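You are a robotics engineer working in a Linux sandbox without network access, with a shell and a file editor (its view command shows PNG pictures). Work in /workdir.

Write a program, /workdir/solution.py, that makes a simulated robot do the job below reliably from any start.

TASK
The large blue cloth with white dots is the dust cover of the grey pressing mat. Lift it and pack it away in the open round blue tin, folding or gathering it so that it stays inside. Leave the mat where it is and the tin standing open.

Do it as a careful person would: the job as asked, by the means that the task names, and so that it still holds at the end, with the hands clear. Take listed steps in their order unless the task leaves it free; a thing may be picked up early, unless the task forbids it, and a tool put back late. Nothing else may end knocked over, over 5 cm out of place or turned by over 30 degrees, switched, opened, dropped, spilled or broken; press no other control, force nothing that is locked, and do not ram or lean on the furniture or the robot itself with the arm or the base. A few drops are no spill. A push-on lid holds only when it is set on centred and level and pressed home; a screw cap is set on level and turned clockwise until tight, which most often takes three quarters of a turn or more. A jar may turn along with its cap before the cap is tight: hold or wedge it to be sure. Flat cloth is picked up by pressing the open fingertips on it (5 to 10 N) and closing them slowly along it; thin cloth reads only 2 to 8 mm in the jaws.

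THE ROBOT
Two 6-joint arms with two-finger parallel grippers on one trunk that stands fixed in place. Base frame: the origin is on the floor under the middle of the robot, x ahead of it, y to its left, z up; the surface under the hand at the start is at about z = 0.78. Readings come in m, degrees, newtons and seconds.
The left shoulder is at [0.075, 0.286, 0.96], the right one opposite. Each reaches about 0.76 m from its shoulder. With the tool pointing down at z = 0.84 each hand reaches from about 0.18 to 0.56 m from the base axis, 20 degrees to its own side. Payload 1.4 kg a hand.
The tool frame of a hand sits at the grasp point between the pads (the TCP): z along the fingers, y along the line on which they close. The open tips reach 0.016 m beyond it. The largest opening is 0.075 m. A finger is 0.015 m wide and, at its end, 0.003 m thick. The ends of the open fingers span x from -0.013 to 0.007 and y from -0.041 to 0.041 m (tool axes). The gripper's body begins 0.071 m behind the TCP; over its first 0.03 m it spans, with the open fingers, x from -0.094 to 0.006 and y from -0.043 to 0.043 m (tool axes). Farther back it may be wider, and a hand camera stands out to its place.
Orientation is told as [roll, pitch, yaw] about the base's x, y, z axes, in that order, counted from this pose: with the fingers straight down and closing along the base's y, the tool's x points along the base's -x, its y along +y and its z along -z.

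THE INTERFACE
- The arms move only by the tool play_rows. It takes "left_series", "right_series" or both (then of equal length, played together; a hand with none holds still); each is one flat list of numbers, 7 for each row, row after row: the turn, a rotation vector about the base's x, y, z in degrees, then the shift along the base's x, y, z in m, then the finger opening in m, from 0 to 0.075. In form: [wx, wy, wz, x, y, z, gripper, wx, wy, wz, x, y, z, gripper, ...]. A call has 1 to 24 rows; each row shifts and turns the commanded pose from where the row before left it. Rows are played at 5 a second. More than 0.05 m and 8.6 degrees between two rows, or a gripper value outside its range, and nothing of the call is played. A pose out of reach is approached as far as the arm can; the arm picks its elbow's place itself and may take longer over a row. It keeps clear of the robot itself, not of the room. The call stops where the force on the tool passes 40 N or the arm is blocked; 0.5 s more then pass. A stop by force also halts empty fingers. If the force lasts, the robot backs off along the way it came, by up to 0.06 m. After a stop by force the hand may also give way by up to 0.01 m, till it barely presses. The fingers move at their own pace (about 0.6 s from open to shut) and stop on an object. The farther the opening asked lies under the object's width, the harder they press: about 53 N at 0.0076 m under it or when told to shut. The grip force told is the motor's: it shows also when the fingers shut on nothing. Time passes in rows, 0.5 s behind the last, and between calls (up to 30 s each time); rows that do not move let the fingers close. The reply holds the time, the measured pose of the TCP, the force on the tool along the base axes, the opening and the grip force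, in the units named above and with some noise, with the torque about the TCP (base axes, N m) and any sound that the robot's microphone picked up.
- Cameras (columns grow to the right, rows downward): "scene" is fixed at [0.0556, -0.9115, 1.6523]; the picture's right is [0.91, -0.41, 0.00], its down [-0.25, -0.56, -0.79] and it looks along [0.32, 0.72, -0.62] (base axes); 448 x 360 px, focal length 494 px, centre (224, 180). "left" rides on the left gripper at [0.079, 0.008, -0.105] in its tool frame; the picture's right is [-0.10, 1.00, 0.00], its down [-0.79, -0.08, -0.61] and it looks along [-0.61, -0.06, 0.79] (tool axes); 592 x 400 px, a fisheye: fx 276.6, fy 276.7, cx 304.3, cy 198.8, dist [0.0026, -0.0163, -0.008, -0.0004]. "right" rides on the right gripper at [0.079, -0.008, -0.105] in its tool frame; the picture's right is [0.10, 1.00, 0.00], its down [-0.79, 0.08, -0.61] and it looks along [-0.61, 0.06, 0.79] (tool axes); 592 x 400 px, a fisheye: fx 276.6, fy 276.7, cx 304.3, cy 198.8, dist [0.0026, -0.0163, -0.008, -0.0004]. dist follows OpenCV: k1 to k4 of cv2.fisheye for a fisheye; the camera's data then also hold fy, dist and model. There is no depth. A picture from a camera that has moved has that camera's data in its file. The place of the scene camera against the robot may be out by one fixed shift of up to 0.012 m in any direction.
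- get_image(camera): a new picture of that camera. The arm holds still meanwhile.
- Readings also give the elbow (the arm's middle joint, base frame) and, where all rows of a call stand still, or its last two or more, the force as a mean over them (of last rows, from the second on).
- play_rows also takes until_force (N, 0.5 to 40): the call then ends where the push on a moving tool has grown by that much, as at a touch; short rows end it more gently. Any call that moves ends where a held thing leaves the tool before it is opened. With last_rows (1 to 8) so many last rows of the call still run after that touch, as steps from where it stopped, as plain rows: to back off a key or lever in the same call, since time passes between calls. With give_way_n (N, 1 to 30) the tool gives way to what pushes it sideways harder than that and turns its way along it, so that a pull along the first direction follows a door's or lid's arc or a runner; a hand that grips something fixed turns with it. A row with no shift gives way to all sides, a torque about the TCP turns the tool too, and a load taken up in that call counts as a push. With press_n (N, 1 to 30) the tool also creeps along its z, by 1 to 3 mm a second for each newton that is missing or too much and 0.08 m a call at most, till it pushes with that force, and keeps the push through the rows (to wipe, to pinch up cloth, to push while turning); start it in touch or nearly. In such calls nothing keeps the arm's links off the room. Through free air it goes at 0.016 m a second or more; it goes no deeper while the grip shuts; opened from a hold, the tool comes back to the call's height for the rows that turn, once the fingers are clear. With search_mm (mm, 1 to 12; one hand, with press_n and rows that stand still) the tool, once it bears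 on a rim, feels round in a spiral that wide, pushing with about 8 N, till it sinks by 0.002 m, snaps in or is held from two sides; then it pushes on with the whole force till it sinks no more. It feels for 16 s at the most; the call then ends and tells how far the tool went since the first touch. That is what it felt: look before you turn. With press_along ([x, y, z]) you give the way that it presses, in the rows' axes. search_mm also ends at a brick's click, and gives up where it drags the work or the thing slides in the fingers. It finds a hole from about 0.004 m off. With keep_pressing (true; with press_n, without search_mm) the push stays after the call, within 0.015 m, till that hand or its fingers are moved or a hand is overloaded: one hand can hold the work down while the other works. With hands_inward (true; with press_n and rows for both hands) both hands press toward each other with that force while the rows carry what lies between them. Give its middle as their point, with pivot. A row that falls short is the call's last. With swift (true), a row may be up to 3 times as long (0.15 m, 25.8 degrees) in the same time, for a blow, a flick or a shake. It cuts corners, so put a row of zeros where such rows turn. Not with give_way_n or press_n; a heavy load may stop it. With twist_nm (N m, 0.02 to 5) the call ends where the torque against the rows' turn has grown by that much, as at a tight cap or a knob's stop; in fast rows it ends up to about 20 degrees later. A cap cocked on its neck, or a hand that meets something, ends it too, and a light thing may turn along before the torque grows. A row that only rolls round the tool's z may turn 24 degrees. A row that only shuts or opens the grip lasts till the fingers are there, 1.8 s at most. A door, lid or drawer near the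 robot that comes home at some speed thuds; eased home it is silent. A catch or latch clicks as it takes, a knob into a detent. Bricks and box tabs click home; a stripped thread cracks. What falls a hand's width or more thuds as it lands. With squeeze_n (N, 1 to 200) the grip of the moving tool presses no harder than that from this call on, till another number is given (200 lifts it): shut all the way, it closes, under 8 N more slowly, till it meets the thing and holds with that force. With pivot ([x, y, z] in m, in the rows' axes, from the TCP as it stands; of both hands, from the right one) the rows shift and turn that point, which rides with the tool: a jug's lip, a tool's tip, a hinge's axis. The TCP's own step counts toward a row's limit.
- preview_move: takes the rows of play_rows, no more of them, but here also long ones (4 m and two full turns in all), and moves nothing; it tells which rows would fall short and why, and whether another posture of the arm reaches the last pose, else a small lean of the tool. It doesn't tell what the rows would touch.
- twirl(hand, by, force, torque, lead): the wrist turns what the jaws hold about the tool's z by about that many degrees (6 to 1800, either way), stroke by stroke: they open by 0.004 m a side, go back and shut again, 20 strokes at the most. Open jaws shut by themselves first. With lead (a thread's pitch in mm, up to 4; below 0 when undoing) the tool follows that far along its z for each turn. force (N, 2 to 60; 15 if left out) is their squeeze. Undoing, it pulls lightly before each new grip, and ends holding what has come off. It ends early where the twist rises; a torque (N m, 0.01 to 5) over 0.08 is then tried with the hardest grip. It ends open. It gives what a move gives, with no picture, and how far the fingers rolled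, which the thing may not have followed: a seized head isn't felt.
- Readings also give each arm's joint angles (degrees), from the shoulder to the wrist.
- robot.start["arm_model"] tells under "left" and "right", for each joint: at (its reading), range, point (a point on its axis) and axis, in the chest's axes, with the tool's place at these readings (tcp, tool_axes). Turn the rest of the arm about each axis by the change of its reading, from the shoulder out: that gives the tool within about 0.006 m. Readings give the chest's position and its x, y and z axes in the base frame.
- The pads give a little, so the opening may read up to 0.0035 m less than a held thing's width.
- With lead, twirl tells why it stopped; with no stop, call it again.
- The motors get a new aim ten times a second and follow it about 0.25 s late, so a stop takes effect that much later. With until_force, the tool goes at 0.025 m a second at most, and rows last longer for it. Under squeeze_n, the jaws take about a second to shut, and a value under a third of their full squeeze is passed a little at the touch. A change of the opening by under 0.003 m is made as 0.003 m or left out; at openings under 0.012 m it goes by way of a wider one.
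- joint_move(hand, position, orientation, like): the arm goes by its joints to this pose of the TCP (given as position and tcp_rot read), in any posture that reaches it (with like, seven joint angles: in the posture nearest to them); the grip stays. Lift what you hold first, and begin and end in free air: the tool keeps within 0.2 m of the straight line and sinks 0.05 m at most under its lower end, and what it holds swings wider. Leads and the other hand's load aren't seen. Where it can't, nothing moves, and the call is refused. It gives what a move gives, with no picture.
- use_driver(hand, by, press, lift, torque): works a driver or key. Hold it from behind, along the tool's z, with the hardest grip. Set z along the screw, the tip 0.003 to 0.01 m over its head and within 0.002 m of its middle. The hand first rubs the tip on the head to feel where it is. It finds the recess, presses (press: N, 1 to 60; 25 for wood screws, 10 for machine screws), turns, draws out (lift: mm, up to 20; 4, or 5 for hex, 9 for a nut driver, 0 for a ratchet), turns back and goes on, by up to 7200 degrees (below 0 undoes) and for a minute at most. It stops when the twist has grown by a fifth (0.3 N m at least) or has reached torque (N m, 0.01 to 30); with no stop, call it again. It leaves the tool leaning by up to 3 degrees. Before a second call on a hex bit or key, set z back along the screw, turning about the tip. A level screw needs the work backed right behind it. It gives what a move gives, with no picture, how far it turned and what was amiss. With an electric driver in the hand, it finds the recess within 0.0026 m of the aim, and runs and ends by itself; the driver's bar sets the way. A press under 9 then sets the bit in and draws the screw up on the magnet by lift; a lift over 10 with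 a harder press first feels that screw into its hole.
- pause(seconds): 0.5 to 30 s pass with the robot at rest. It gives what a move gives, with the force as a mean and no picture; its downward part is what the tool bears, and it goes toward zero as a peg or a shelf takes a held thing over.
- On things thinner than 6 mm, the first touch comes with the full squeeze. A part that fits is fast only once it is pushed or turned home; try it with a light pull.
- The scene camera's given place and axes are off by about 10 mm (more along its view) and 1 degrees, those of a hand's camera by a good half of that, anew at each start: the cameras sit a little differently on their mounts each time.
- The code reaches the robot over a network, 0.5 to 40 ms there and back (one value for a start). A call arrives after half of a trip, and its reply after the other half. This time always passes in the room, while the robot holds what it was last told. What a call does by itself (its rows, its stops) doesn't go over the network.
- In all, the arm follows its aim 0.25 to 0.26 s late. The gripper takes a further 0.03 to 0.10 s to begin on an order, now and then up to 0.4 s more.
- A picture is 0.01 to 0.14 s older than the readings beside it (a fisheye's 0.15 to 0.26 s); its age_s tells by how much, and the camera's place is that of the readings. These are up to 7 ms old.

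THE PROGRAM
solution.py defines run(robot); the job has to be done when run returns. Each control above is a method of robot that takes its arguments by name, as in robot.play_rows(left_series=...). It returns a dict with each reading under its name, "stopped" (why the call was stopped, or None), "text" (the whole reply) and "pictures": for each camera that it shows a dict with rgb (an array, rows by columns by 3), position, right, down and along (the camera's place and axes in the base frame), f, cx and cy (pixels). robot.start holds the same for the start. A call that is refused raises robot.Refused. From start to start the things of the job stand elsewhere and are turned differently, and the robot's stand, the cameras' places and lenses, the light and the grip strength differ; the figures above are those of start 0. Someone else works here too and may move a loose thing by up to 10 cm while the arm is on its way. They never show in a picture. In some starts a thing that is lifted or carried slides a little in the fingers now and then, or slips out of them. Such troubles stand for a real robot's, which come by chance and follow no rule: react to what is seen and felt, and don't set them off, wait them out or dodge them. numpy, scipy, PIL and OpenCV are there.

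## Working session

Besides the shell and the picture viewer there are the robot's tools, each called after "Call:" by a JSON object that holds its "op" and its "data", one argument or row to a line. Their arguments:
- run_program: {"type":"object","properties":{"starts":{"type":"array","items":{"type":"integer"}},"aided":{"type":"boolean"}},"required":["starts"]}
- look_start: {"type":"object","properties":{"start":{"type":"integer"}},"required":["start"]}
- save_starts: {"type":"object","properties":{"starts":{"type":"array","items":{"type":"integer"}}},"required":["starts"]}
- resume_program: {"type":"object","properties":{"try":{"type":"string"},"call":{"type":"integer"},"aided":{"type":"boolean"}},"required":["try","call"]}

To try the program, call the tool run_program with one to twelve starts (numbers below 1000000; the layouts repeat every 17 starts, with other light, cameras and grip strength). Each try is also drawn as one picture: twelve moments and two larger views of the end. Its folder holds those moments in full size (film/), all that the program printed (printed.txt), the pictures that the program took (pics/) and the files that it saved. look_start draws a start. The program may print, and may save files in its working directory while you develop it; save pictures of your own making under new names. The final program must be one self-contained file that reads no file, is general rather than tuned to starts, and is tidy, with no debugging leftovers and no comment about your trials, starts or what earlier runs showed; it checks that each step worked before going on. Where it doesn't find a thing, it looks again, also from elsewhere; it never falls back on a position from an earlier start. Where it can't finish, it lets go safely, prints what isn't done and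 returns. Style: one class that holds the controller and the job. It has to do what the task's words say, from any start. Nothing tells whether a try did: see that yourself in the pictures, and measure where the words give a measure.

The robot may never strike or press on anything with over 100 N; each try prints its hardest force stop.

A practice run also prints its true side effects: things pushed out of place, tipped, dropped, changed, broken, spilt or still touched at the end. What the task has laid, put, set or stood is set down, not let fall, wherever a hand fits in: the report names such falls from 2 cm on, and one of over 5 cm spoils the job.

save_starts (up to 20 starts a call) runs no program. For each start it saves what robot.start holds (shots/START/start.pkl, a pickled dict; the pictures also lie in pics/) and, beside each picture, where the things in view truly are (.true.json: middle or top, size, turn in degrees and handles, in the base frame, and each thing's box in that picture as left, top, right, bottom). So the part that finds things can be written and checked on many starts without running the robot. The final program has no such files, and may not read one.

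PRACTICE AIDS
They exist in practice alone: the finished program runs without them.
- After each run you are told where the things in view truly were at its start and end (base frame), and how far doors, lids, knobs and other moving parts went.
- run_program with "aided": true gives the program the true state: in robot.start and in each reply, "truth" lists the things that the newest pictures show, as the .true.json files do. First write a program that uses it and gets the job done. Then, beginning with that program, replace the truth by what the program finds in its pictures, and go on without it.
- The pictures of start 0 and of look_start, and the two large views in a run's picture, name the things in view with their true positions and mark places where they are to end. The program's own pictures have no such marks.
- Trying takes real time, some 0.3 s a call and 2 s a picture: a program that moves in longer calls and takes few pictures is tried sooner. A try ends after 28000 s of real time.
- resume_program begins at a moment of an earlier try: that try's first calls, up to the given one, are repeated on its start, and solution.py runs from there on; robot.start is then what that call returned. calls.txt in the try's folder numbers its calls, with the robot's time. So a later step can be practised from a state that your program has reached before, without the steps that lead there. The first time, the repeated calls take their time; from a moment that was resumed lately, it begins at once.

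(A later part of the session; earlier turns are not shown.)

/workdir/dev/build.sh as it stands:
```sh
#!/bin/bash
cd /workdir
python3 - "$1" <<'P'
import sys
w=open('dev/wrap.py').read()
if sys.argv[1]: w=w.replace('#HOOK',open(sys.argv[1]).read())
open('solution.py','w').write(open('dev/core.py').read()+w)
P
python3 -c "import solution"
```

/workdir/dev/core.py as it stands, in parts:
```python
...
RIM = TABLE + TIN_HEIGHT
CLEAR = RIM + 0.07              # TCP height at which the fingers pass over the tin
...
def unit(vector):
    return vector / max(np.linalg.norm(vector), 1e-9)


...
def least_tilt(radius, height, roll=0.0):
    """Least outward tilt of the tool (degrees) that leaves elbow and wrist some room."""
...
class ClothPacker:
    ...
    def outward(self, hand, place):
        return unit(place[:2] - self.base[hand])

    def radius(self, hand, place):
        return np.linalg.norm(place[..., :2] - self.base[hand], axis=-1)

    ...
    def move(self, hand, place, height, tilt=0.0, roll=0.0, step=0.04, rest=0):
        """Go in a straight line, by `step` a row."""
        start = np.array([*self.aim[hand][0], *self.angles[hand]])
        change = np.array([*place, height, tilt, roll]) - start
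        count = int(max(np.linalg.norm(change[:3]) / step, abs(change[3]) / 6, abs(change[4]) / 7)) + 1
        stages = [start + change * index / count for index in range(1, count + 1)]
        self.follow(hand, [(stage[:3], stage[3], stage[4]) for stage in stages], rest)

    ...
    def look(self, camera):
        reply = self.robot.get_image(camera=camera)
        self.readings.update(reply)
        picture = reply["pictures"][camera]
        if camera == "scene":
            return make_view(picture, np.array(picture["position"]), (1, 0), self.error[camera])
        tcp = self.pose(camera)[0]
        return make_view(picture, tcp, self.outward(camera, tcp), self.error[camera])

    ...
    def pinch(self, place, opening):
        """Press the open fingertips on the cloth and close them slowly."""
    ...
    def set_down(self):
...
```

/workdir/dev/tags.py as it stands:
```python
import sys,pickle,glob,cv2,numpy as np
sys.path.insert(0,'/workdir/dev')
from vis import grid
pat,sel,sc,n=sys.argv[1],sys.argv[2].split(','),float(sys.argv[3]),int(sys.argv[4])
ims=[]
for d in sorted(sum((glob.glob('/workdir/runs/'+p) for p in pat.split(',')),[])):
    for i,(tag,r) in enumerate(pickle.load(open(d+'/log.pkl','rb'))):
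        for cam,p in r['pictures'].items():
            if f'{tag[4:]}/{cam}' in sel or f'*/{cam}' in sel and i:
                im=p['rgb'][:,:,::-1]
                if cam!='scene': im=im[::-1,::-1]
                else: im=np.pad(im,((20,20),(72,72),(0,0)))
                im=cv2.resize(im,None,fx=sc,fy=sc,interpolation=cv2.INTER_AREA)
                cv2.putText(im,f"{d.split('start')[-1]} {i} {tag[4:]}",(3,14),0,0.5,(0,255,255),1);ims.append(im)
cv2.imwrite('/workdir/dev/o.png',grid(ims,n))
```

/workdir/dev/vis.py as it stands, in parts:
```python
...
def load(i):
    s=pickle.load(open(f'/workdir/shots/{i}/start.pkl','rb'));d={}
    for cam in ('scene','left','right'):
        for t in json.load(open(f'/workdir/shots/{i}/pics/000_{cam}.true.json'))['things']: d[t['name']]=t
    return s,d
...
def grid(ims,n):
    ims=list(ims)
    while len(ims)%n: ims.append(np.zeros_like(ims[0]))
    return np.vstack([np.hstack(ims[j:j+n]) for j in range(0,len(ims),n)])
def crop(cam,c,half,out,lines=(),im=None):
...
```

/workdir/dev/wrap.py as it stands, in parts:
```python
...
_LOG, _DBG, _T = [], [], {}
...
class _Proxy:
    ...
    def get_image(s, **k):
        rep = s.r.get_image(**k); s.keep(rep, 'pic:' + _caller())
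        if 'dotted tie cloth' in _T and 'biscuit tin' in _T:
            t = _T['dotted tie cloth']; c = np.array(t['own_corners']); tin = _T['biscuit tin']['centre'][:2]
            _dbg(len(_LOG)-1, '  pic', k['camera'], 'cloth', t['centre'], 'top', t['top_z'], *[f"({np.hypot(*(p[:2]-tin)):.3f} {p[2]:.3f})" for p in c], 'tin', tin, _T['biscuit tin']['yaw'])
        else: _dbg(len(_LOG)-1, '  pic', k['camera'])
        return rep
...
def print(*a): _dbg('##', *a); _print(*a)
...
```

View /workdir/dev/o.png

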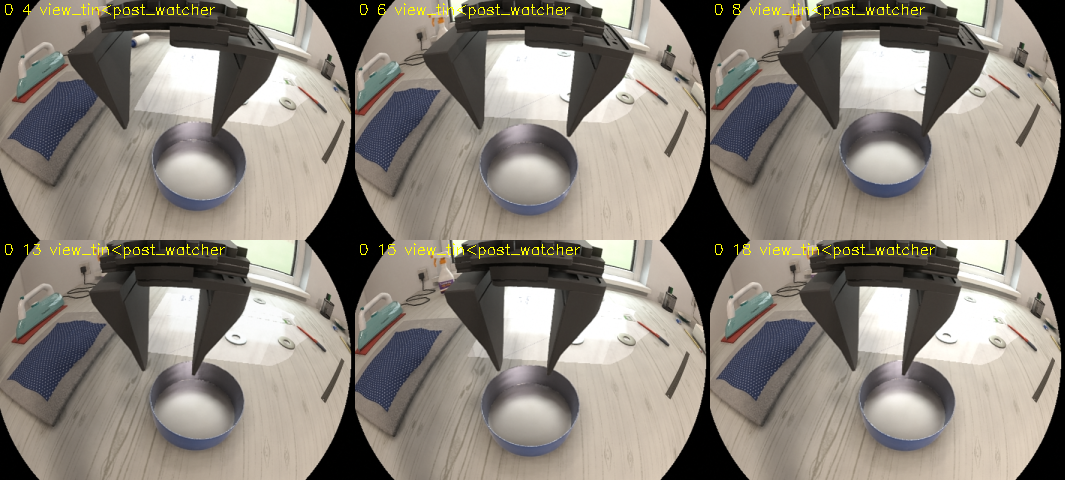

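```bash
cd /workdir && grep -v "^[0-9]* [a-z_<]* *[lr] t=" runs/008_start15/dbg.txt | cut -c1-150 | head -120
```

```text
1   pic scene cloth [0.524, 0.027, 0.793] top 0.796 (0.507 0.793) (0.288 0.793) (0.342 0.793) (0.537 0.796) tin [0.459, -0.356] -1.0
      fit_tin [ 0.4329 -0.3861] err=[-26. -30.] dz=-7 lean=[-0.5  0.8] score=0.84
      fit_tin [ 0.5947 -0.0124] err=[136. 344.] dz=-10 lean=[-0.5 -0.6] score=0.53
      fit_tin [0.4379 0.0258] err=[-21. 382.] dz=-7 lean=[-1.8  1.7] score=0.56
4   pic right cloth [0.524, 0.027, 0.793] top 0.796 (0.507 0.793) (0.288 0.793) (0.342 0.793) (0.537 0.796) tin [0.459, -0.356] -1.0
      fit_tin [ 0.4609 -0.3609] err=[ 2. -5.] dz=-3 lean=[-0.8  3.5] score=0.80
6   pic right cloth [0.524, 0.027, 0.793] top 0.796 (0.507 0.793) (0.288 0.793) (0.342 0.793) (0.537 0.796) tin [0.459, -0.356] -1.0
      fit_tin [ 0.4616 -0.3576] err=[ 3. -2.] dz=-2 lean=[-1.  3.] score=0.73
7   pic left cloth [0.524, 0.027, 0.793] top 0.796 (0.507 0.793) (0.288 0.793) (0.342 0.793) (0.537 0.796) tin [0.459, -0.356] -1.0
      fit_tin [ 0.469  -0.3832] err=[ 10. -27.] dz=4 lean=[4.2 2.2] score=0.84
      fit_tin [0.4551 0.0142] err=[ -4. 370.] dz=12 lean=[-1.6  0.3] score=0.49
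      fit_tin [ 0.428  -0.0235] err=[-31. 332.] dz=5 lean=[-7.4 -3.4] score=0.48
9   pic right cloth [0.524, 0.027, 0.793] top 0.796 (0.507 0.793) (0.288 0.793) (0.342 0.793) (0.537 0.796) tin [0.459, -0.356] -1.0
      fit_tin [ 0.444  -0.3546] err=[-15.   1.] dz=-5 lean=[-0.7  9.8] score=0.61
      blue_share 0.000
      cloth_on_table [0.5267 0.0154] area=0.0447
11   pic right cloth [0.524, 0.027, 0.793] top 0.796 (0.507 0.793) (0.288 0.793) (0.342 0.793) (0.537 0.796) tin [0.459, -0.356] -1.0
      cloth_on_table [0.4839 0.0118] area=0.0477
13   pic right cloth [0.524, 0.027, 0.793] top 0.796 (0.507 0.793) (0.288 0.793) (0.342 0.793) (0.537 0.796) tin [0.459, -0.356] -1.0
      blue_share 1.000
19   pic left cloth [0.491, 0.013, 0.949] top 1.033 (0.389 0.868) (0.311 0.928) (0.343 0.861) (0.424 0.847) tin [0.459, -0.356] -1.0
      hanging_length 0.160
20   pic left cloth [0.492, 0.013, 0.949] top 1.033 (0.388 0.868) (0.311 0.928) (0.338 0.862) (0.427 0.847) tin [0.459, -0.356] -1.0
      fit_tin [ 0.4606 -0.3572] err=[ 2. -1.] dz=4 lean=[4.2 2.2] score=0.81
22   pic left cloth [0.42, -0.348, 0.956] top 1.039 (0.061 0.875) (0.115 0.948) (0.067 0.864) (0.061 0.850) tin [0.459, -0.356] -1.0
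      fit_tin [ 0.4606 -0.3571] err=[ 2. -1.] dz=4 lean=[4.2 2.2] score=0.81
24   pic left cloth [0.416, -0.354, 0.931] top 1.015 (0.071 0.850) (0.121 0.929) (0.074 0.840) (0.028 0.817) tin [0.459, -0.356] -1.0
      fit_tin [ 0.4609 -0.3566] err=[ 2. -1.] dz=4 lean=[4.2 2.2] score=0.79
26   pic left cloth [0.42, -0.345, 0.907] top 0.991 (0.080 0.827) (0.123 0.906) (0.064 0.812) (0.077 0.808) tin [0.459, -0.356] -1.0
      fit_tin [ 0.4618 -0.3561] err=[ 3. -0.] dz=4 lean=[4.2 2.2] score=0.70
28   pic left cloth [0.427, -0.341, 0.886] top 0.968 (0.058 0.806) (0.117 0.882) (0.016 0.789) (0.072 0.782) tin [0.459, -0.356] -1.0
      fit_tin [ 0.4621 -0.3558] err=[3. 0.] dz=4 lean=[4.2 2.2] score=0.69
30   pic left cloth [0.433, -0.341, 0.864] top 0.944 (0.063 0.784) (0.114 0.855) (0.030 0.785) (0.089 0.788) tin [0.459, -0.356] -1.0
      fit_tin [ 0.4589 -0.3571] err=[-0. -1.] dz=4 lean=[4.2 2.2] score=0.62
32   pic left cloth [0.445, -0.343, 0.847] top 0.92 (0.023 0.785) (0.093 0.827) (0.044 0.788) (0.085 0.795) tin [0.459, -0.356] -1.0
      fit_tin [ 0.4585 -0.3572] err=[-1. -1.] dz=4 lean=[4.2 2.2] score=0.60
34   pic left cloth [0.455, -0.349, 0.833] top 0.897 (0.056 0.787) (0.042 0.811) (0.059 0.796) (0.094 0.814) tin [0.459, -0.356] -1.0
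      fit_tin [ 0.4602 -0.3569] err=[ 1. -1.] dz=4 lean=[4.2 2.2] score=0.62
36   pic left cloth [0.463, -0.35, 0.822] top 0.873 (0.062 0.786) (0.049 0.784) (0.062 0.791) (0.101 0.820) tin [0.459, -0.356] -1.0
      fit_tin [ 0.4612 -0.357 ] err=[ 2. -1.] dz=4 lean=[4.2 2.2] score=0.71
43   pic right cloth [0.478, -0.359, 0.805] top 0.85 (0.057 0.787) (0.061 0.786) (0.063 0.795) (0.100 0.816) tin [0.459, -0.356] -1.0
      fit_tin [ 0.4515 -0.3517] err=[-8.  4.] dz=0 lean=[-1.2  8.1] score=0.67
48   pic right cloth [0.474, -0.36, 0.803] top 0.849 (0.058 0.785) (0.061 0.787) (0.063 0.797) (0.098 0.817) tin [0.459, -0.356] -1.0
      fit_tin [ 0.4557 -0.3516] err=[-3.  4.] dz=0 lean=[0.9 6.6] score=0.69
      blue_share 0.877
      overhang_area 147 mm2
## pack: some of the cloth is outside the tin
51   pic right cloth [0.474, -0.36, 0.803] top 0.849 (0.058 0.785) (0.061 0.787) (0.063 0.797) (0.098 0.817) tin [0.459, -0.356] -1.0
      fit_tin [ 0.4578 -0.3555] err=[-1.  0.] dz=-1 lean=[1.  5.4] score=0.59
      fit_tin [ 0.4574 -0.3557] err=[-2.  0.] dz=-1 lean=[1.  5.8] score=0.58
      fit_tin [ 0.4625 -0.3588] err=[ 3. -3.] dz=-2 lean=[-0.2  2.8] score=0.74
      fit_tin [ 0.4625 -0.359 ] err=[ 3. -3.] dz=-2 lean=[-0.2  2.8] score=0.74
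      blue_share 0.873
53   pic right cloth [0.474, -0.36, 0.803] top 0.849 (0.058 0.785) (0.061 0.787) (0.063 0.797) (0.098 0.817) tin [0.459, -0.356] -1.0
      blue_share 1.000
59   pic left cloth [0.47, -0.359, 1.027] top 1.089 (0.052 0.994) (0.049 0.978) (0.031 0.967) (0.091 1.055) tin [0.459, -0.356] -1.0
      hanging_length 0.048
60   pic left cloth [0.47, -0.359, 1.027] top 1.089 (0.052 0.994) (0.049 0.978) (0.031 0.967) (0.091 1.055) tin [0.459, -0.356] -1.0
      fit_tin [ 0.4615 -0.3567] err=[ 3. -1.] dz=4 lean=[4.2 2.2] score=0.80
62   pic left cloth [0.424, -0.352, 1.031] top 1.09 (0.100 1.001) (0.092 0.985) (0.036 0.970) (0.054 1.054) tin [0.459, -0.356] -1.0
      fit_tin [ 0.4615 -0.3566] err=[ 3. -1.] dz=4 lean=[4.2 2.2] score=0.80
64   pic left cloth [0.425, -0.351, 1.006] top 1.062 (0.102 0.982) (0.096 0.965) (0.038 0.945) (0.058 1.024) tin [0.459, -0.356] -1.0
      fit_tin [ 0.4614 -0.3568] err=[ 2. -1.] dz=4 lean=[4.2 2.2] score=0.80
66   pic left cloth [0.423, -0.348, 0.98] top 1.033 (0.105 0.959) (0.097 0.941) (0.043 0.919) (0.058 0.992) tin [0.459, -0.356] -1.0
      fit_tin [ 0.4612 -0.3565] err=[ 2. -0.] dz=4 lean=[4.2 2.2] score=0.80
68   pic left cloth [0.424, -0.351, 0.957] top 1.01 (0.104 0.937) (0.097 0.919) (0.043 0.896) (0.057 0.967) tin [0.459, -0.356] -1.0
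      fit_tin [ 0.4613 -0.3564] err=[ 2. -0.] dz=4 lean=[4.2 2.2] score=0.81
70   pic left cloth [0.422, -0.349, 0.932] top 0.985 (0.106 0.911) (0.099 0.893) (0.040 0.868) (0.057 0.942) tin [0.459, -0.356] -1.0
      fit_tin [ 0.4609 -0.3558] err=[2. 0.] dz=4 lean=[4.2 2.2] score=0.80
72   pic left cloth [0.425, -0.351, 0.908] top 0.961 (0.104 0.888) (0.095 0.870) (0.038 0.844) (0.057 0.917) tin [0.459, -0.356] -1.0
      fit_tin [ 0.4608 -0.3555] err=[2. 0.] dz=4 lean=[4.2 2.2] score=0.77
74   pic left cloth [0.424, -0.35, 0.885] top 0.939 (0.104 0.865) (0.097 0.847) (0.039 0.821) (0.057 0.895) tin [0.459, -0.356] -1.0
      fit_tin [ 0.4607 -0.3541] err=[2. 2.] dz=4 lean=[4.2 2.2] score=0.74
76   pic left cloth [0.436, -0.351, 0.859] top 0.913 (0.092 0.839) (0.085 0.822) (0.032 0.790) (0.067 0.869) tin [0.459, -0.356] -1.0
      fit_tin [ 0.4613 -0.3555] err=[2. 0.] dz=4 lean=[4.2 2.2] score=0.76
83   pic right cloth [0.472, -0.356, 0.805] top 0.853 (0.052 0.792) (0.051 0.784) (0.041 0.785) (0.096 0.803) tin [0.459, -0.356] -1.0
      fit_tin [ 0.4621 -0.3531] err=[3. 3.] dz=2 lean=[-0.1  2.8] score=0.70
88   pic right cloth [0.471, -0.359, 0.801] top 0.843 (0.055 0.788) (0.057 0.784) (0.041 0.785) (0.104 0.816) tin [0.459, -0.356] -1.0
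      fit_tin [ 0.4635 -0.3565] err=[ 4. -0.] dz=0 lean=[-0.7  2.1] score=0.74
      blue_share 0.853
      overhang_area 278 mm2
## pack: some of the cloth is outside the tin
91   pic right cloth [0.471, -0.359, 0.801] top 0.843 (0.055 0.788) (0.057 0.784) (0.041 0.785) (0.104 0.816) tin [0.459, -0.356] -1.0
      fit_tin [ 0.4653 -0.3599] err=[ 6. -4.] dz=-1 lean=[-0.7  1.2] score=0.74
      blue_share 0.857
93   pic right cloth [0.471, -0.359, 0.801] top 0.843 (0.055 0.788) (0.057 0.784) (0.041 0.785) (0.104 0.816) tin [0.459, -0.356] -1.0
      blue_share 1.000
## pack: the right hand's move ended early: stopped in row 3 (right hand): the held thing left the tool; the commanded pose is now the measured one
103   pic right cloth [0.47, -0.359, 0.805] top 0.848 (0.057 0.785) (0.050 0.784) (0.039 0.785) (0.094 0.801) tin [0.459, -0.356] -1.0
      fit_tin [ 0.4645 -0.3605] err=[ 5. -4.] dz=1 lean=[-1.4  1.8] score=0.72
      blue_share 0.795
105   pic right cloth [0.47, -0.359, 0.805] top 0.848 (0.057 0.785) (0.050 0.784) (0.039 0.785) (0.094 0.801) tin [0.459, -0.356] -1.0
      blue_share 1.000
111   pic left cloth [0.463, -0.358, 1.03] top 1.082 (0.061 1.010) (0.052 0.990) (0.031 0.996) (0.096 1.047) tin [0.459, -0.356] -1.0
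      hanging_length 0.020
112   pic left cloth [0.463, -0.358, 1.03] top 1.082 (0.061 1.010) (0.052 0.990) (0.031 0.996) (0.096 1.047) tin [0.459, -0.356] -1.0
      fit_tin [ 0.4616 -0.3552] err=[3. 1.] dz=4 lean=[4.2 2.2] score=0.80
114   pic left cloth [0.42, -0.352, 1.036] top 1.085 (0.106 1.020) (0.096 1.000) (0.077 1.005) (0.054 1.048) tin [0.459, -0.356] -1.0
      fit_tin [ 0.4617 -0.3554] err=[3. 1.] dz=4 lean=[4.2 2.2] score=0.80
116   pic left cloth [0.418, -0.35, 1.007] top 1.052 (0.109 0.996) (0.099 0.975) (0.082 0.979) (0.053 1.011) tin [0.459, -0.356] -1.0
      fit_tin [ 0.4617 -0.3553] err=[3. 1.] dz=4 lean=[4.2 2.2] score=0.80
118   pic left cloth [0.42, -0.354, 0.987] top 1.029 (0.107 0.981) (0.099 0.958) (0.081 0.961) (0.054 0.985) tin [0.459, -0.356] -1.0
      fit_tin [ 0.4616 -0.3551] err=[3. 1.] dz=4 lean=[4.2 2.2] score=0.80
120   pic left cloth [0.42, -0.353, 0.961] top 1.004 (0.107 0.955) (0.098 0.933) (0.081 0.936) (0.053 0.960) tin [0.459, -0.356] -1.0
      fit_tin [ 0.4614 -0.3551] err=[2. 1.] dz=4 lean=[4.2 2.2] score=0.80
122   pic left cloth [0.42, -0.352, 0.939] top 0.981 (0.108 0.932) (0.098 0.910) (0.081 0.913) (0.055 0.937) tin [0.459, -0.356] -1.0
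      fit_tin [ 0.4615 -0.3551] err=[2. 1.] dz=4 lean=[4.2 2.2] score=0.81
124   pic left cloth [0.42, -0.351, 0.913] top 0.956 (0.107 0.907) (0.098 0.884) (0.081 0.888) (0.055 0.911) tin [0.459, -0.356] -1.0
      fit_tin [ 0.4614 -0.3551] err=[2. 1.] dz=4 lean=[4.2 2.2] score=0.80
126   pic left cloth [0.424, -0.353, 0.892] top 0.935 (0.103 0.886) (0.095 0.864) (0.077 0.867) (0.059 0.890) tin [0.459, -0.356] -1.0
      fit_tin [ 0.4616 -0.3549] err=[3. 1.] dz=4 lean=[4.2 2.2] score=0.78
128   pic left cloth [0.434, -0.353, 0.867] top 0.909 (0.094 0.861) (0.084 0.838) (0.067 0.842) (0.067 0.865) tin [0.459, -0.356] -1.0
      fit_tin [ 0.4618 -0.355 ] err=[3. 1.] dz=4 lean=[4.2 2.2] score=0.74
135   pic right cloth [0.467, -0.358, 0.807] top 0.85 (0.063 0.793) (0.050 0.784) (0.039 0.785) (0.099 0.805) tin [0.459, -0.356] -1.0
      fit_tin [ 0.4598 -0.3583] err=[ 1. -2.] dz=-8 lean=[-5.5  3. ] score=0.67
140   pic right cloth [0.463, -0.353, 0.801] top 0.845 (0.064 0.796) (0.057 0.785) (0.052 0.785) (0.105 0.824) tin [0.459, -0.356] -1.0
      fit_tin [ 0.4579 -0.3669] err=[ -1. -11.] dz=-5 lean=[-6.2  3.1] score=0.70
      blue_share 0.813
      overhang_area 59 mm2
## pack: some of the cloth is outside the tin
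```

```bash
cd /workdir && cut -c1-170 runs/008_start5/dbg.txt
```

```text
1   pic scene cloth [0.524, 0.027, 0.793] top 0.796 (0.459 0.793) (0.238 0.793) (0.329 0.793) (0.509 0.796) tin [0.428, -0.312] 103.0
      fit_tin [ 0.4177 -0.3178] err=[-10.  -6.] dz=2 lean=[-0.  -0.2] score=0.82
      fit_tin [0.6029 0.0417] err=[175. 354.] dz=-3 lean=[-0.1 -0.8] score=0.55
      fit_tin [ 0.464  -0.0025] err=[ 36. 309.] dz=-1 lean=[ 0.9 -0. ] score=0.52
2 post_watcher<prepare   l t=5.1 p=[0.1991 0.0583 1.0532] e=[-1.  1.  3.] rot=[0.0, -49.5, -59.7] F=[0.7, -1.0, 2.8] op=0.075 ff=0.1 
3 view_tin<post_watcher  r t=7.4 p=[ 0.3833 -0.3157  0.9299] e=[-4.  1. -0.] rot=[-0.2, -7.7, -3.1] F=[-3.9, 0.2, -0.1] op=0.075 ff=0.1 
4   pic right cloth [0.524, 0.027, 0.793] top 0.796 (0.459 0.793) (0.238 0.793) (0.329 0.793) (0.509 0.796) tin [0.428, -0.312] 103.0
      fit_tin [ 0.4369 -0.3104] err=[9. 2.] dz=-18 lean=[ 1.3 -1.1] score=0.71
5   pic left cloth [0.524, 0.027, 0.793] top 0.796 (0.459 0.793) (0.238 0.793) (0.329 0.793) (0.509 0.796) tin [0.428, -0.312] 103.0
      fit_tin [ 0.4503 -0.3493] err=[ 22. -37.] dz=2 lean=[3.1 3.5] score=0.83
      fit_tin [0.4007 0.0134] err=[-27. 325.] dz=12 lean=[-7.7  3.9] score=0.51
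      fit_tin [0.5142 0.0538] err=[ 86. 366.] dz=5 lean=[1.6 4.8] score=0.46
6 view_tin<pick          r t=10.3 p=[ 0.4054 -0.31    0.9303] e=[-1. -0.  0.] rot=[0.0, -8.2, -2.0] F=[-1.9, 0.3, -0.3] op=0.075 ff=0.1 
7   pic right cloth [0.524, 0.027, 0.793] top 0.796 (0.459 0.793) (0.238 0.793) (0.329 0.793) (0.509 0.796) tin [0.428, -0.312] 103.0
      fit_tin [ 0.4223 -0.3078] err=[-6.  4.] dz=-20 lean=[1.3 3.9] score=0.56
      fit_tin [ 0.4219 -0.3085] err=[-6.  3.] dz=-21 lean=[1.1 4.1] score=0.57
      fit_tin [ 0.554  -0.0213] err=[126. 291.] dz=-19 lean=[-0.6 -2. ] score=0.48
      fit_tin [0.4666 0.0051] err=[ 39. 317.] dz=-15 lean=[ 1.3 -1.6] score=0.48
      blue_share 0.010
8   pic scene cloth [0.524, 0.027, 0.793] top 0.796 (0.459 0.793) (0.238 0.793) (0.329 0.793) (0.509 0.796) tin [0.428, -0.312] 103.0
      fit_tin [ 0.418  -0.3178] err=[-10.  -6.] dz=2 lean=[-0.  -0.2] score=0.82
      fit_tin [ 0.4805 -0.0227] err=[ 52. 289.] dz=4 lean=[-0.5 -0.5] score=0.52
      fit_tin [0.5884 0.0554] err=[160. 367.] dz=3 lean=[0.7 0. ] score=0.56
9 view_tin<pick          r t=13.8 p=[ 0.3877 -0.3157  0.9276] e=[-0.  1. -2.] rot=[0.0, -7.5, -2.8] F=[4.4, -0.1, 0.6] op=0.075 ff=0.1 
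10   pic right cloth [0.524, 0.027, 0.793] top 0.796 (0.459 0.793) (0.238 0.793) (0.329 0.793) (0.509 0.796) tin [0.428, -0.312] 103.0
      fit_tin [ 0.4365 -0.3107] err=[8. 1.] dz=-18 lean=[ 1.1 -1. ] score=0.70
      blue_share 0.000
      cloth_on_table [0.5312 0.0242] area=0.0557
11 find_cloth<pick        r t=16.4 p=[ 0.3655 -0.0903  1.0095] e=[-1. -1. -0.] rot=[0.2, -24.0, 34.6] F=[-4.3, -3.2, -2.6] op=0.075 ff=0.2 
12   pic right cloth [0.524, 0.027, 0.793] top 0.796 (0.459 0.793) (0.238 0.793) (0.329 0.793) (0.509 0.796) tin [0.428, -0.312] 103.0
      cloth_on_table [0.5367 0.0332] area=0.0594
13 pinch<pick             r t=18.4 p=[0.5245 0.0269 0.8842] e=[-2.  2.  4.] rot=[0.3, -27.1, 34.6] F=[-2.8, -2.6, 0.0] op=0.075 ff=0.1 
14   pic right cloth [0.524, 0.027, 0.793] top 0.796 (0.459 0.793) (0.238 0.793) (0.329 0.793) (0.509 0.796) tin [0.428, -0.312] 103.0
      blue_share 1.000
15 pinch<pick             r t=20.6 p=[0.5304 0.0288 0.8102] e=[ 4.  4. 25.] rot=[-0.1, -25.6, 34.5] F=[3.6, 3.2, 7.6] op=0.0749 ff=0.0 
16 pinch<pick             r t=21.5 p=[0.5308 0.0293 0.8093] e=[ 5.  4. 34.] rot=[-0.4, -26.2, 34.6] F=[-6.0, -2.3, 9.2] op=0.0749 ff=0.1 
17 set_grip<pinch         r t=25.2 p=[0.5389 0.0344 0.8094] e=[13.  9. 34.] rot=[-0.4, -28.5, 35.0] F=[-5.4, -4.1, 6.4] op=0.0021 ff=56.4 
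18 lift                   r t=27.2 p=[0.5236 0.0233 0.8936] e=[ 1.  1. -6.] rot=[-0.1, -27.4, 34.9] F=[-3.7, -4.4, -2.8] op=0.0021 ff=56.1 
19 lift                   r t=29.1 p=[0.5187 0.0192 1.0303] e=[ -1.  -1. -10.] rot=[0.0, -41.1, 34.8] F=[6.5, 3.8, 2.2] op=0.0021 ff=55.4 
20   pic left cloth [0.527, 0.029, 0.963] top 1.037 (0.381 0.862) (0.279 0.871) (0.336 0.899) (0.443 0.923) tin [0.428, -0.312] 103.0
      hanging_length 0.160
21   pic left cloth [0.528, 0.028, 0.963] top 1.037 (0.380 0.862) (0.279 0.872) (0.336 0.899) (0.443 0.923) tin [0.428, -0.312] 103.0
      fit_tin [ 0.4374 -0.3113] err=[9. 1.] dz=2 lean=[3.1 3.5] score=0.78
22 wind_in                r t=33.0 p=[ 0.3806 -0.3079  1.0405] e=[-1.  1.  0.] rot=[-0.3, -14.3, -1.3] F=[5.4, 1.2, 3.1] op=0.0021 ff=56.0 
23   pic left cloth [0.38, -0.314, 0.971] top 1.046 (0.090 0.876) (0.094 0.894) (0.047 0.895) (0.020 0.902) tin [0.428, -0.312] 103.0
      fit_tin [ 0.4372 -0.311 ] err=[9. 1.] dz=2 lean=[3.1 3.5] score=0.79
24 circle_down<wind_in    r t=37.0 p=[ 0.3839 -0.3118  1.0137] e=[ 2. -3. -3.] rot=[0.0, -9.4, -1.7] F=[0.9, 0.1, -0.3] op=0.0021 ff=56.1 
25   pic left cloth [0.382, -0.316, 0.944] top 1.02 (0.094 0.852) (0.081 0.866) (0.046 0.866) (0.015 0.871) tin [0.428, -0.312] 103.0
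      fit_tin [ 0.4373 -0.3108] err=[9. 1.] dz=2 lean=[3.1 3.5] score=0.77
26 circle_down<wind_in    r t=41.1 p=[ 0.3796 -0.3069  0.989 ] e=[-2.  2. -4.] rot=[0.0, -7.5, -1.5] F=[-3.6, -0.1, -2.5] op=0.0021 ff=55.7 
27   pic left cloth [0.378, -0.307, 0.918] top 0.995 (0.106 0.830) (0.078 0.839) (0.047 0.840) (0.033 0.848) tin [0.428, -0.312] 103.0
      fit_tin [ 0.4355 -0.3103] err=[8. 2.] dz=2 lean=[3.1 3.5] score=0.68
28 circle_down<wind_in    r t=45.1 p=[ 0.382  -0.3078  0.9643] e=[ 0.  1. -4.] rot=[-0.1, -7.6, -1.8] F=[1.0, 0.3, 0.0] op=0.0021 ff=56.0 
29   pic left cloth [0.381, -0.311, 0.894] top 0.97 (0.099 0.804) (0.053 0.819) (0.047 0.816) (0.017 0.822) tin [0.428, -0.312] 103.0
      fit_tin [ 0.4357 -0.3106] err=[8. 1.] dz=2 lean=[3.1 3.5] score=0.66
30 circle_down<wind_in    r t=49.1 p=[ 0.3814 -0.3063  0.9421] e=[-0.  3. -3.] rot=[-0.1, -7.7, -1.8] F=[6.1, 0.3, 0.7] op=0.0021 ff=56.1 
31   pic left cloth [0.383, -0.303, 0.872] top 0.948 (0.106 0.785) (0.050 0.797) (0.053 0.795) (0.079 0.821) tin [0.428, -0.312] 103.0
      fit_tin [ 0.4335 -0.3102] err=[6. 2.] dz=2 lean=[3.1 3.5] score=0.57
      fit_tin [ 0.4335 -0.3102] err=[6. 2.] dz=2 lean=[3.1 3.5] score=0.57
      fit_tin [ 0.5849 -0.6904] err=[ 157. -378.] dz=2 lean=[3.1 3.5] score=0.49
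      fit_tin [ 0.5635 -0.6378] err=[ 136. -326.] dz=2 lean=[3.1 3.5] score=0.55
32 circle_down<wind_in    r t=54.6 p=[ 0.3824 -0.31    0.9184] e=[ 1. -1. -3.] rot=[0.1, -7.6, -1.7] F=[4.8, 1.1, 1.0] op=0.0021 ff=55.6 
33   pic left cloth [0.403, -0.304, 0.852] top 0.924 (0.038 0.785) (0.029 0.786) (0.029 0.784) (0.078 0.825) tin [0.428, -0.312] 103.0
      fit_tin [ 0.4386 -0.3111] err=[11.  1.] dz=2 lean=[3.1 3.5] score=0.71
34 circle_down<wind_in    r t=58.6 p=[ 0.3845 -0.3084  0.8933] e=[-0.  1. -4.] rot=[0.0, -7.6, -1.5] F=[3.8, 1.1, -0.8] op=0.0021 ff=55.7 
35   pic left cloth [0.404, -0.308, 0.828] top 0.899 (0.010 0.789) (0.023 0.785) (0.018 0.785) (0.031 0.785) tin [0.428, -0.312] 103.0
      fit_tin [ 0.4388 -0.3121] err=[11. -0.] dz=2 lean=[3.1 3.5] score=0.76
36 circle_down<wind_in    r t=62.6 p=[ 0.3971 -0.3092  0.868 ] e=[ 2.  0. -6.] rot=[-0.1, -7.6, -1.6] F=[-0.5, 0.8, 0.1] op=0.0021 ff=55.7 
37   pic left cloth [0.417, -0.318, 0.815] top 0.874 (0.010 0.784) (0.026 0.784) (0.008 0.786) (0.046 0.793) tin [0.428, -0.312] 103.0
      fit_tin [ 0.4391 -0.3115] err=[11.  1.] dz=2 lean=[3.1 3.5] score=0.85
38 circle_down<wind_in    r t=66.7 p=[ 0.4055 -0.3064  0.8453] e=[-1.  3. -5.] rot=[0.1, -7.6, -1.4] F=[6.8, 0.2, -1.3] op=0.0021 ff=55.9 
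39 set_down               r t=67.6 p=[ 0.427  -0.309   0.8434] e=[-1.  2. -2.] rot=[0.0, -8.3, -1.6] F=[-8.6, 0.8, 0.7] op=0.0021 ff=56.4 
40 set_down               r t=68.9 p=[ 0.4336 -0.3097  0.8107] e=[5. 1. 6.] rot=[0.0, -9.1, -1.8] F=[-0.9, -0.5, 2.5] op=0.0021 ff=55.7 
41 set_grip<set_down      r t=69.8 p=[ 0.4339 -0.3095  0.8095] e=[5. 1. 4.] rot=[0.0, -9.1, -1.7] F=[0.4, -0.1, 2.9] op=0.0302 ff=0.0 
42 rise<set_down          r t=71.2 p=[ 0.4247 -0.3087  0.8906] e=[-4.  2. -9.] rot=[0.0, -7.1, -1.6] F=[0.3, 0.4, -2.2] op=0.0302 ff=0.1 
43 view_tin<pat           r t=74.5 p=[ 0.4326 -0.3387  0.9246] e=[ 2.  1. -5.] rot=[-7.4, -1.4, 80.2] F=[2.6, -0.3, -0.7] op=0.0551 ff=0.2 
44   pic right cloth [0.426, -0.323, 0.8] top 0.835 (0.019 0.785) (0.023 0.789) (0.009 0.786) (0.046 0.789) tin [0.428, -0.312] 103.0
      fit_tin [ 0.4266 -0.3047] err=[-1.  7.] dz=-19 lean=[1.7 0.1] score=0.81
45 pat                    r t=75.8 p=[ 0.4285 -0.3052  0.8716] e=[ 2. -0.  2.] rot=[-5.8, -1.1, 85.7] F=[0.9, -1.4, 3.5] op=0.0551 ff=0.1 
46 pat                    r t=77.3 p=[ 0.4301 -0.3039  0.8078] e=[4. 1. 6.] rot=[-5.8, -1.1, 85.9] F=[-0.2, 0.4, 2.4] op=0.0551 ff=0.0 
47 rise<pat               r t=78.6 p=[ 0.4253 -0.306   0.8916] e=[-1. -1. -8.] rot=[-4.1, -0.8, 85.7] F=[-2.3, 0.7, -3.4] op=0.0551 ff=0.0 
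48 view_tin<is_packed     r t=80.3 p=[ 0.4107 -0.3305  0.9213] e=[-1. -0. -9.] rot=[-6.2, -3.4, 62.0] F=[0.6, -0.3, -1.2] op=0.0551 ff=0.0 
49   pic right cloth [0.426, -0.322, 0.798] top 0.828 (0.019 0.785) (0.024 0.790) (0.007 0.786) (0.045 0.790) tin [0.428, -0.312] 103.0
      fit_tin [ 0.4294 -0.3031] err=[1. 9.] dz=-19 lean=[2.5 0.1] score=0.80
      blue_share 0.861
      overhang_area 0 mm2
50 view_tin<is_packed     r t=85.2 p=[ 0.4146 -0.2768  0.9244] e=[ 0.  0. -6.] rot=[6.4, -3.7, -62.2] F=[4.3, 0.3, 0.9] op=0.0551 ff=0.1 
51   pic right cloth [0.426, -0.322, 0.798] top 0.828 (0.019 0.785) (0.024 0.790) (0.007 0.786) (0.045 0.790) tin [0.428, -0.312] 103.0
      fit_tin [ 0.438  -0.3175] err=[10. -6.] dz=-20 lean=[ 0.9 -1.9] score=0.71
      blue_share 0.905
      overhang_area 0 mm2
52 set_grip<let_go        r t=86.5 p=[ 0.4144 -0.2767  0.9239] e=[-0.  0. -6.] rot=[6.4, -3.7, -62.2] F=[4.6, -0.3, 0.0] op=0.04 ff=0.0 
53 withdraw               r t=88.8 p=[ 0.3027 -0.3005  1.0173] e=[ 3. -1. -3.] rot=[0.1, -10.3, -0.5] F=[4.4, -0.2, 2.1] op=0.04 ff=0.1 
## The cloth is packed in the tin.
```

```bash
cd /workdir && python3 - <<'P'
import sys,pickle,cv2,numpy as np
sys.path.insert(0,'dev')
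from vis import *
L=pickle.load(open('runs/008_start15/log.pkl','rb'))
ims=[]
for i in (20,22,24,26,28,30,32,34,36):
    r=L[i][1];t=np.array(r['truth']['biscuit tin']['centre'])+[0,0,0.06]
    o=crop(r['pictures']['left'],t,75,270)[::-1,::-1];o=(255*(o/255.)**0.7).astype(np.uint8).copy();cv2.putText(o,str(i),(3,14),0,0.5,(0,0,255),1);ims.append(o)
for i in (43,48,51,83,88,140):
    r=L[i][1];t=np.array(r['truth']['biscuit tin']['centre'])
    o=crop(r['pictures']['right'],t,130,270)[::-1,::-1];o=(255*(o/255.)**0.7).astype(np.uint8).copy();cv2.putText(o,str(i),(3,14),0,0.5,(0,0,255),1);ims.append(o)
cv2.imwrite('dev/o.png',grid(ims,5))
P
```

```text
(no output)
```

View /workdir/dev/o.png

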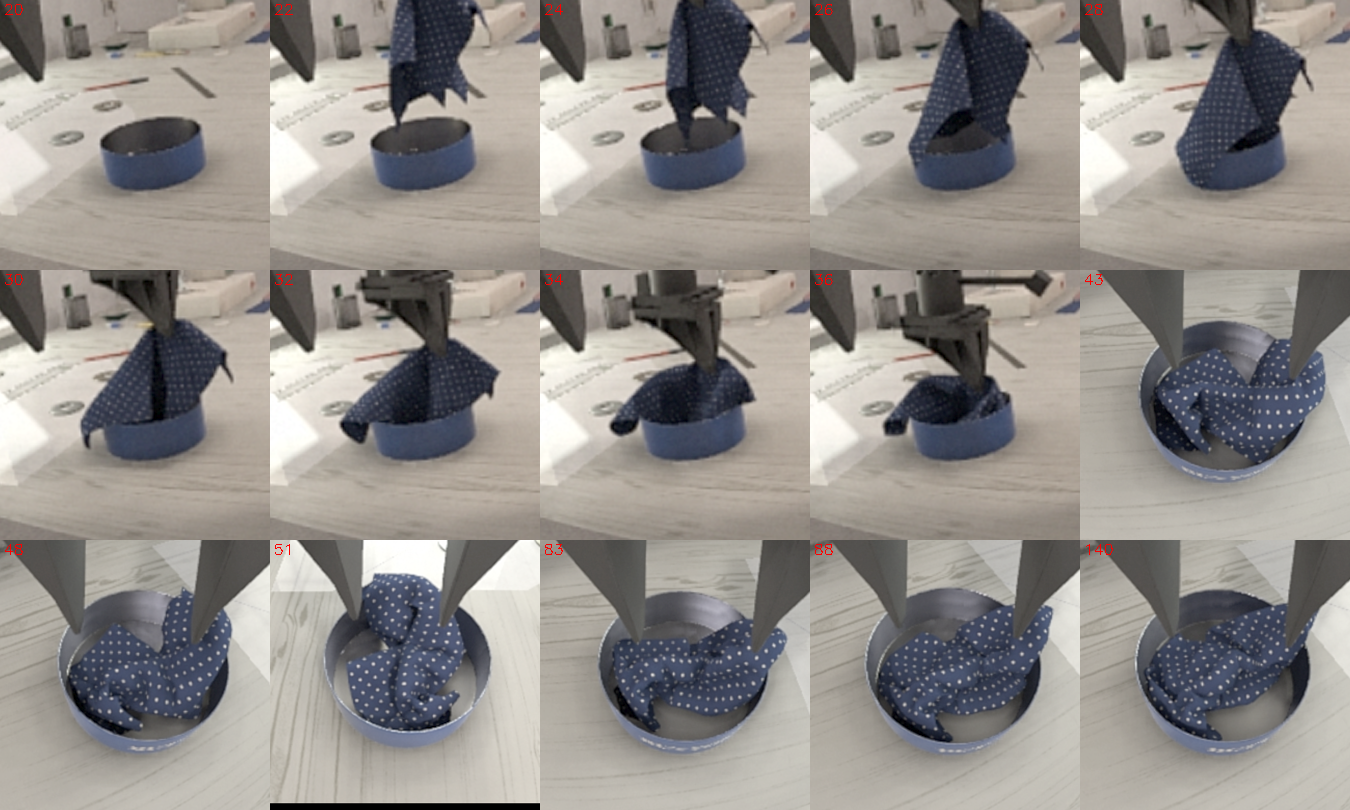

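```bash
cd /workdir && python3 - <<'P'
import sys,pickle,numpy as np
sys.path.insert(0,'dev')
L=pickle.load(open('runs/008_start15/log.pkl','rb'))
for i in (1,48): 
    print(L[i][1]['truth']['dotted tie cloth']); print(L[i][1]['truth']['biscuit tin']); print(L[i][1]['truth']['pressing mat'])
from core import *
for r in (0.3,0.36,0.4,0.45,0.5): print(r,[float(least_tilt(r,z)) for z in (0.9,1.0,1.05,1.1,1.15,1.2,1.25)])
P
python3 dev/tags.py '008_start15' 'find_cloth<pick/right,pinch<pick/right,lift/left' 0.6 3
```

```text
{'name': 'dotted tie cloth', 'centre': [0.524, 0.027, 0.793], 'corners': [[0.659, -0.078, 0.793], [0.655, 0.144, 0.796], [0.375, 0.144, 0.793], [0.379, -0.079, 0.793]], 'top_z': 0.796, 'own_corners': [[0.375, 0.144, 0.793], [0.379, -0.079, 0.793], [0.659, -0.078, 0.793], [0.655, 0.144, 0.796]], 'lies_open': 1.0}
{'name': 'biscuit tin', 'centre': [0.459, -0.356, 0.805], 'size': [0.136, 0.136, 0.05], 'yaw': -1.0, 'tilt': 0, 'foot_top_z': [0.78, 0.83]}
{'name': 'pressing mat', 'centre': [0.54, 0.03, 0.786], 'size': [0.3, 0.4, 0.012], 'yaw': -90.0, 'tilt': 0, 'foot_top_z': [0.78, 0.792]}
{'name': 'dotted tie cloth', 'centre': [0.474, -0.36, 0.803], 'corners': [[0.525, -0.38, 0.836], [0.543, -0.302, 0.811], [0.407, -0.32, 0.792], [0.406, -0.391, 0.794]], 'top_z': 0.849, 'own_corners': [[0.408, -0.328, 0.785], [0.406, -0.386, 0.787], [0.481, -0.415, 0.797], [0.538, -0.298, 0.817]], 'lies_open': 0.22}
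{'name': 'biscuit tin', 'centre': [0.459, -0.356, 0.805], 'size': [0.136, 0.136, 0.05], 'yaw': -1.0, 'tilt': 0, 'foot_top_z': [0.78, 0.83]}
{'name': 'pressing mat', 'centre': [0.54, 0.03, 0.786], 'size': [0.3, 0.4, 0.012], 'yaw': -90.0, 'tilt': 0, 'foot_top_z': [0.78, 0.792]}
0.3 [0.0, 5.5, 16.0, 26.250000000000004, 36.0, 45.25, 54.25]
0.36 [0.0, 9.0, 18.0, 27.0, 36.0, 45.0, 54.0]
0.4 [0.0, 12.000000000000002, 20.25, 28.75, 37.5, 46.25, 56.5]
0.45 [4.0, 17.0, 24.5, 32.5, 41.25, 51.5, 61.75]
0.5 [13.25, 24.75, 32.0, 40.25, 49.0, 58.25, 68.0]
```

View /workdir/dev/o.png

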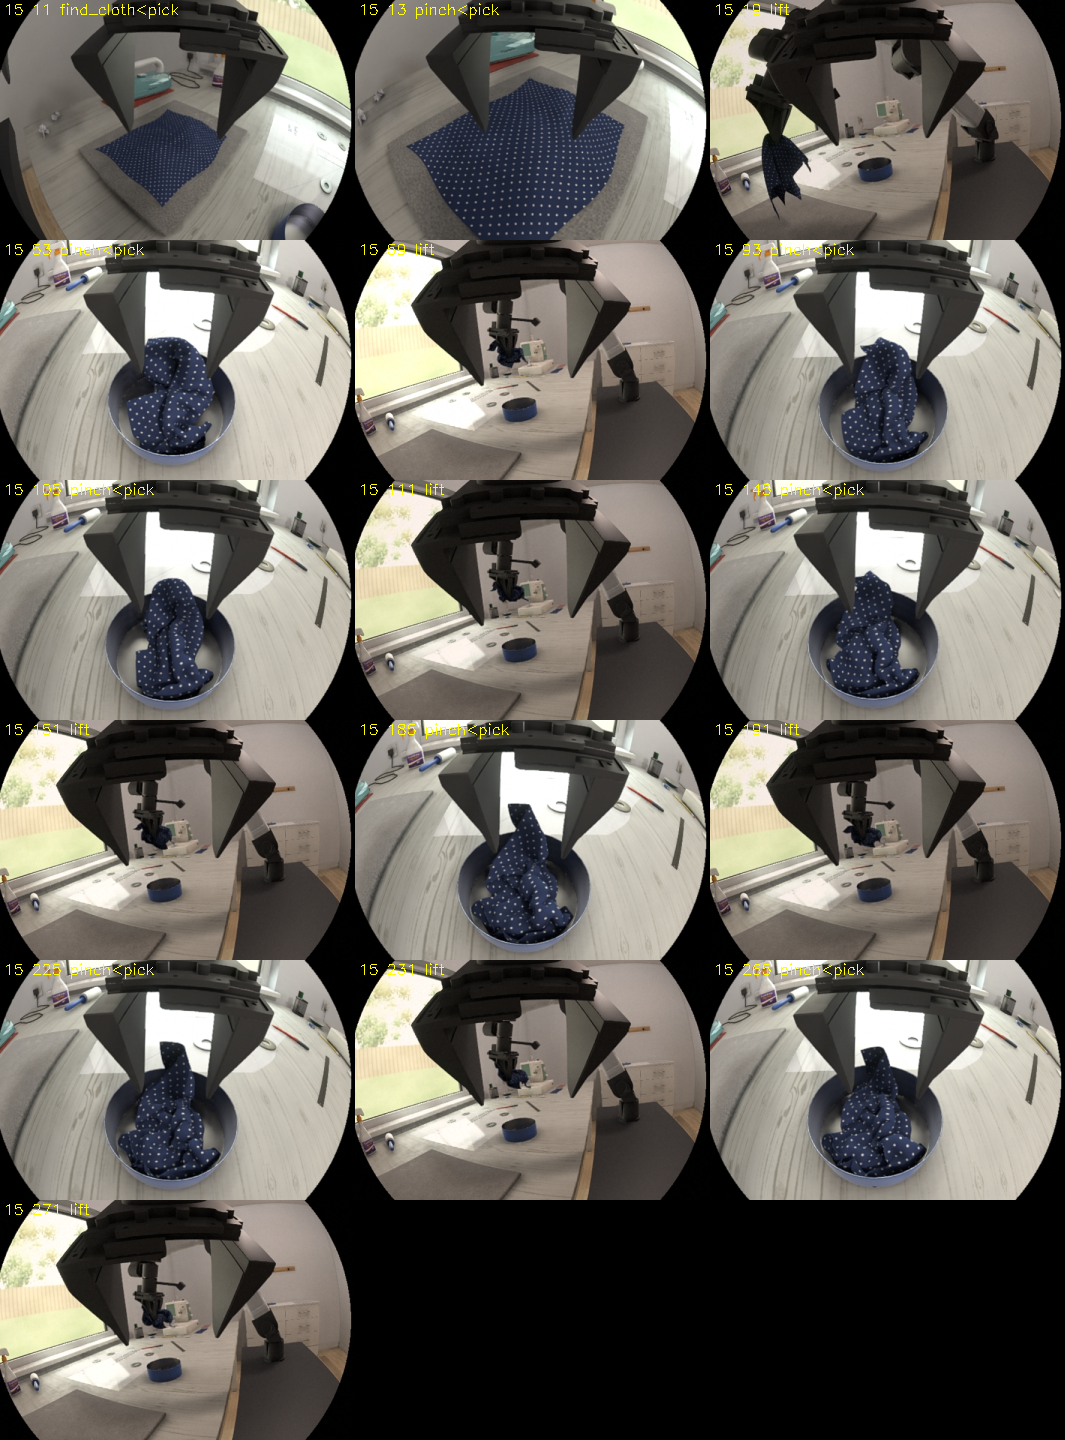

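```bash
cd /workdir && cat > dev/h_corner.py <<'P'
class Job(ClothPacker):
    def run(self):
        self.look('scene')
        self.tin = np.array(_T['biscuit tin']['centre'][:2]); h='right'
        self.move('left', self.base['left'] + 0.28 * self.outward('left', self.tin), 1.05, tilt=50, rest=2)
        c = np.array(_T['dotted tie cloth']['own_corners'])[:, :2]; m = c.mean(0)
        k = c[np.argmin(self.radius(h, c))]
        p = k + 0.045*unit(m-k)
        self.pinch(p - 0.008*self.outward(h, p), 0.06)
        self.move(h, p, CLEAR, *self.angles[h], step=0.02)
        top = RIM+0.34
        self.move(h, (p+m)/2, RIM+0.2, tilt=10, step=0.03)
        self.move(h, p, top, tilt=10, step=0.03, rest=2)
        self.look('left')
        self.move(h, self.tin, top, tilt=8, step=0.025, rest=3)
        self.look('left'); self.look('scene')
        for z in (0.29,0.24,0.19,0.14,0.09,0.04):
            self.move(h, self.tin, RIM+z, tilt=8, step=0.012)
            self.look('left')
        self.set_down()
        self.grip[h]=0.06
        self.move(h, self.tin - 0.05*self.outward(h, self.tin), RIM + 0.12, tilt=8, rest=2)
        self.look('right'); self.look('left')
P
bash dev/build.sh dev/h_corner.py
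```

```text
(no output)
```

Call:
{"op": "run_program", "data": {
  "starts": [0,15,2],
  "aided": true
}}

```text
start 0: the program ran to its end; ended at 38 s after 33 calls; force stops 0; side effects: none; picture: runs/009_start0/film.png
truly, at the start (base frame, m): dotted tie cloth middle [0.525, 0.077, 0.793], its own corners [[0.375, 0.194, 0.793], [0.379, -0.029, 0.793], [0.659, -0.028, 0.793], [0.656, 0.194, 0.796]], 100% lying open; biscuit tin middle [0.44, -0.302, 0.805], turned 94.0 degrees; pressing mat middle [0.54, 0.08, 0.786], turned -90.0 degrees; paper ball middle [0.275, 0.39, 0.792], turned -38.0 degrees
truly, at the end (base frame, m): dotted tie cloth middle [0.475, -0.287, 0.81], its own corners [[0.377, -0.299, 0.785], [0.395, -0.293, 0.785], [0.465, -0.357, 0.806], [0.492, -0.258, 0.828]], 28% lying open; biscuit tin middle [0.44, -0.302, 0.805], turned 94.0 degrees; steel washer middle [0.669, -0.39, 0.782], turned 120.0 degrees; steel washer middle [0.689, -0.556, 0.782], turned 50.0 degrees; pressing mat middle [0.541, 0.081, 0.786], turned -90.0 degrees
truly, parts that move: iron heat dial turns from 0 (shut) to 270 (open) degrees: 0 at the start, 0 to 0 on the way, 0 at the end

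start 15: the program ran to its end; ended at 37 s after 33 calls; force stops 0; side effects: none; picture: runs/009_start15/film.png
truly, at the start (base frame, m): dotted tie cloth middle [0.524, 0.027, 0.793], its own corners [[0.375, 0.144, 0.793], [0.379, -0.079, 0.793], [0.659, -0.078, 0.793], [0.655, 0.144, 0.796]], 100% lying open; biscuit tin middle [0.459, -0.356, 0.805], turned -1.0 degrees; paper ball middle [0.275, 0.34, 0.792], turned -38.0 degrees; paper ball middle [0.346, 0.412, 0.789], turned -83.0 degrees; iron heat dial middle [0.695, 0.32, 0.865], turned to 0.0 degrees (shut 0.0, open 270.0); pressing mat middle [0.54, 0.03, 0.786], turned -90.0 degrees; iron middle [0.68, 0.32, 0.862], turned 0.0 degrees; silicone iron rest middle [0.68, 0.32, 0.783], turned -90.0 degrees
truly, at the end (base frame, m): dotted tie cloth middle [0.496, -0.366, 0.807], its own corners [[0.434, -0.319, 0.785], [0.411, -0.351, 0.785], [0.446, -0.407, 0.8], [0.528, -0.335, 0.781]], 28% lying open; biscuit tin middle [0.459, -0.356, 0.805], turned -1.0 degrees; steel washer middle [0.669, -0.44, 0.782], turned 120.0 degrees; paper ball middle [0.275, 0.34, 0.792], turned -38.0 degrees; steel washer middle [0.689, -0.606, 0.782], turned 50.0 degrees; pressing mat middle [0.54, 0.03, 0.786], turned -90.0 degrees; paper ball middle [0.346, 0.412, 0.789], turned -83.0 degrees
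truly, parts that move: iron heat dial turns from 0 (shut) to 270 (open) degrees: 0 at the start, 0 to 0 on the way, 0 at the end

start 2: the program ran to its end; ended at 37 s after 33 calls; force stops 0; side effects: none; picture: runs/009_start2/film.png
truly, at the start (base frame, m): dotted tie cloth middle [0.575, 0.077, 0.793], its own corners [[0.425, 0.194, 0.793], [0.429, -0.029, 0.793], [0.709, -0.028, 0.793], [0.706, 0.194, 0.796]], 100% lying open; biscuit tin middle [0.479, -0.26, 0.805], turned 31.0 degrees; paper ball middle [0.325, 0.39, 0.792], turned -38.0 degrees; pressing mat middle [0.59, 0.08, 0.786], turned -90.0 degrees
truly, at the end (base frame, m): dotted tie cloth middle [0.523, -0.244, 0.811], its own corners [[0.448, -0.219, 0.785], [0.44, -0.284, 0.795], [0.49, -0.313, 0.806], [0.53, -0.212, 0.78]], 29% lying open; biscuit tin middle [0.479, -0.26, 0.805], turned 31.0 degrees; steel washer middle [0.719, -0.39, 0.782], turned 120.0 degrees; pressing mat middle [0.59, 0.08, 0.786], turned -90.0 degrees; paper ball middle [0.325, 0.39, 0.792], turned -38.0 degrees
```

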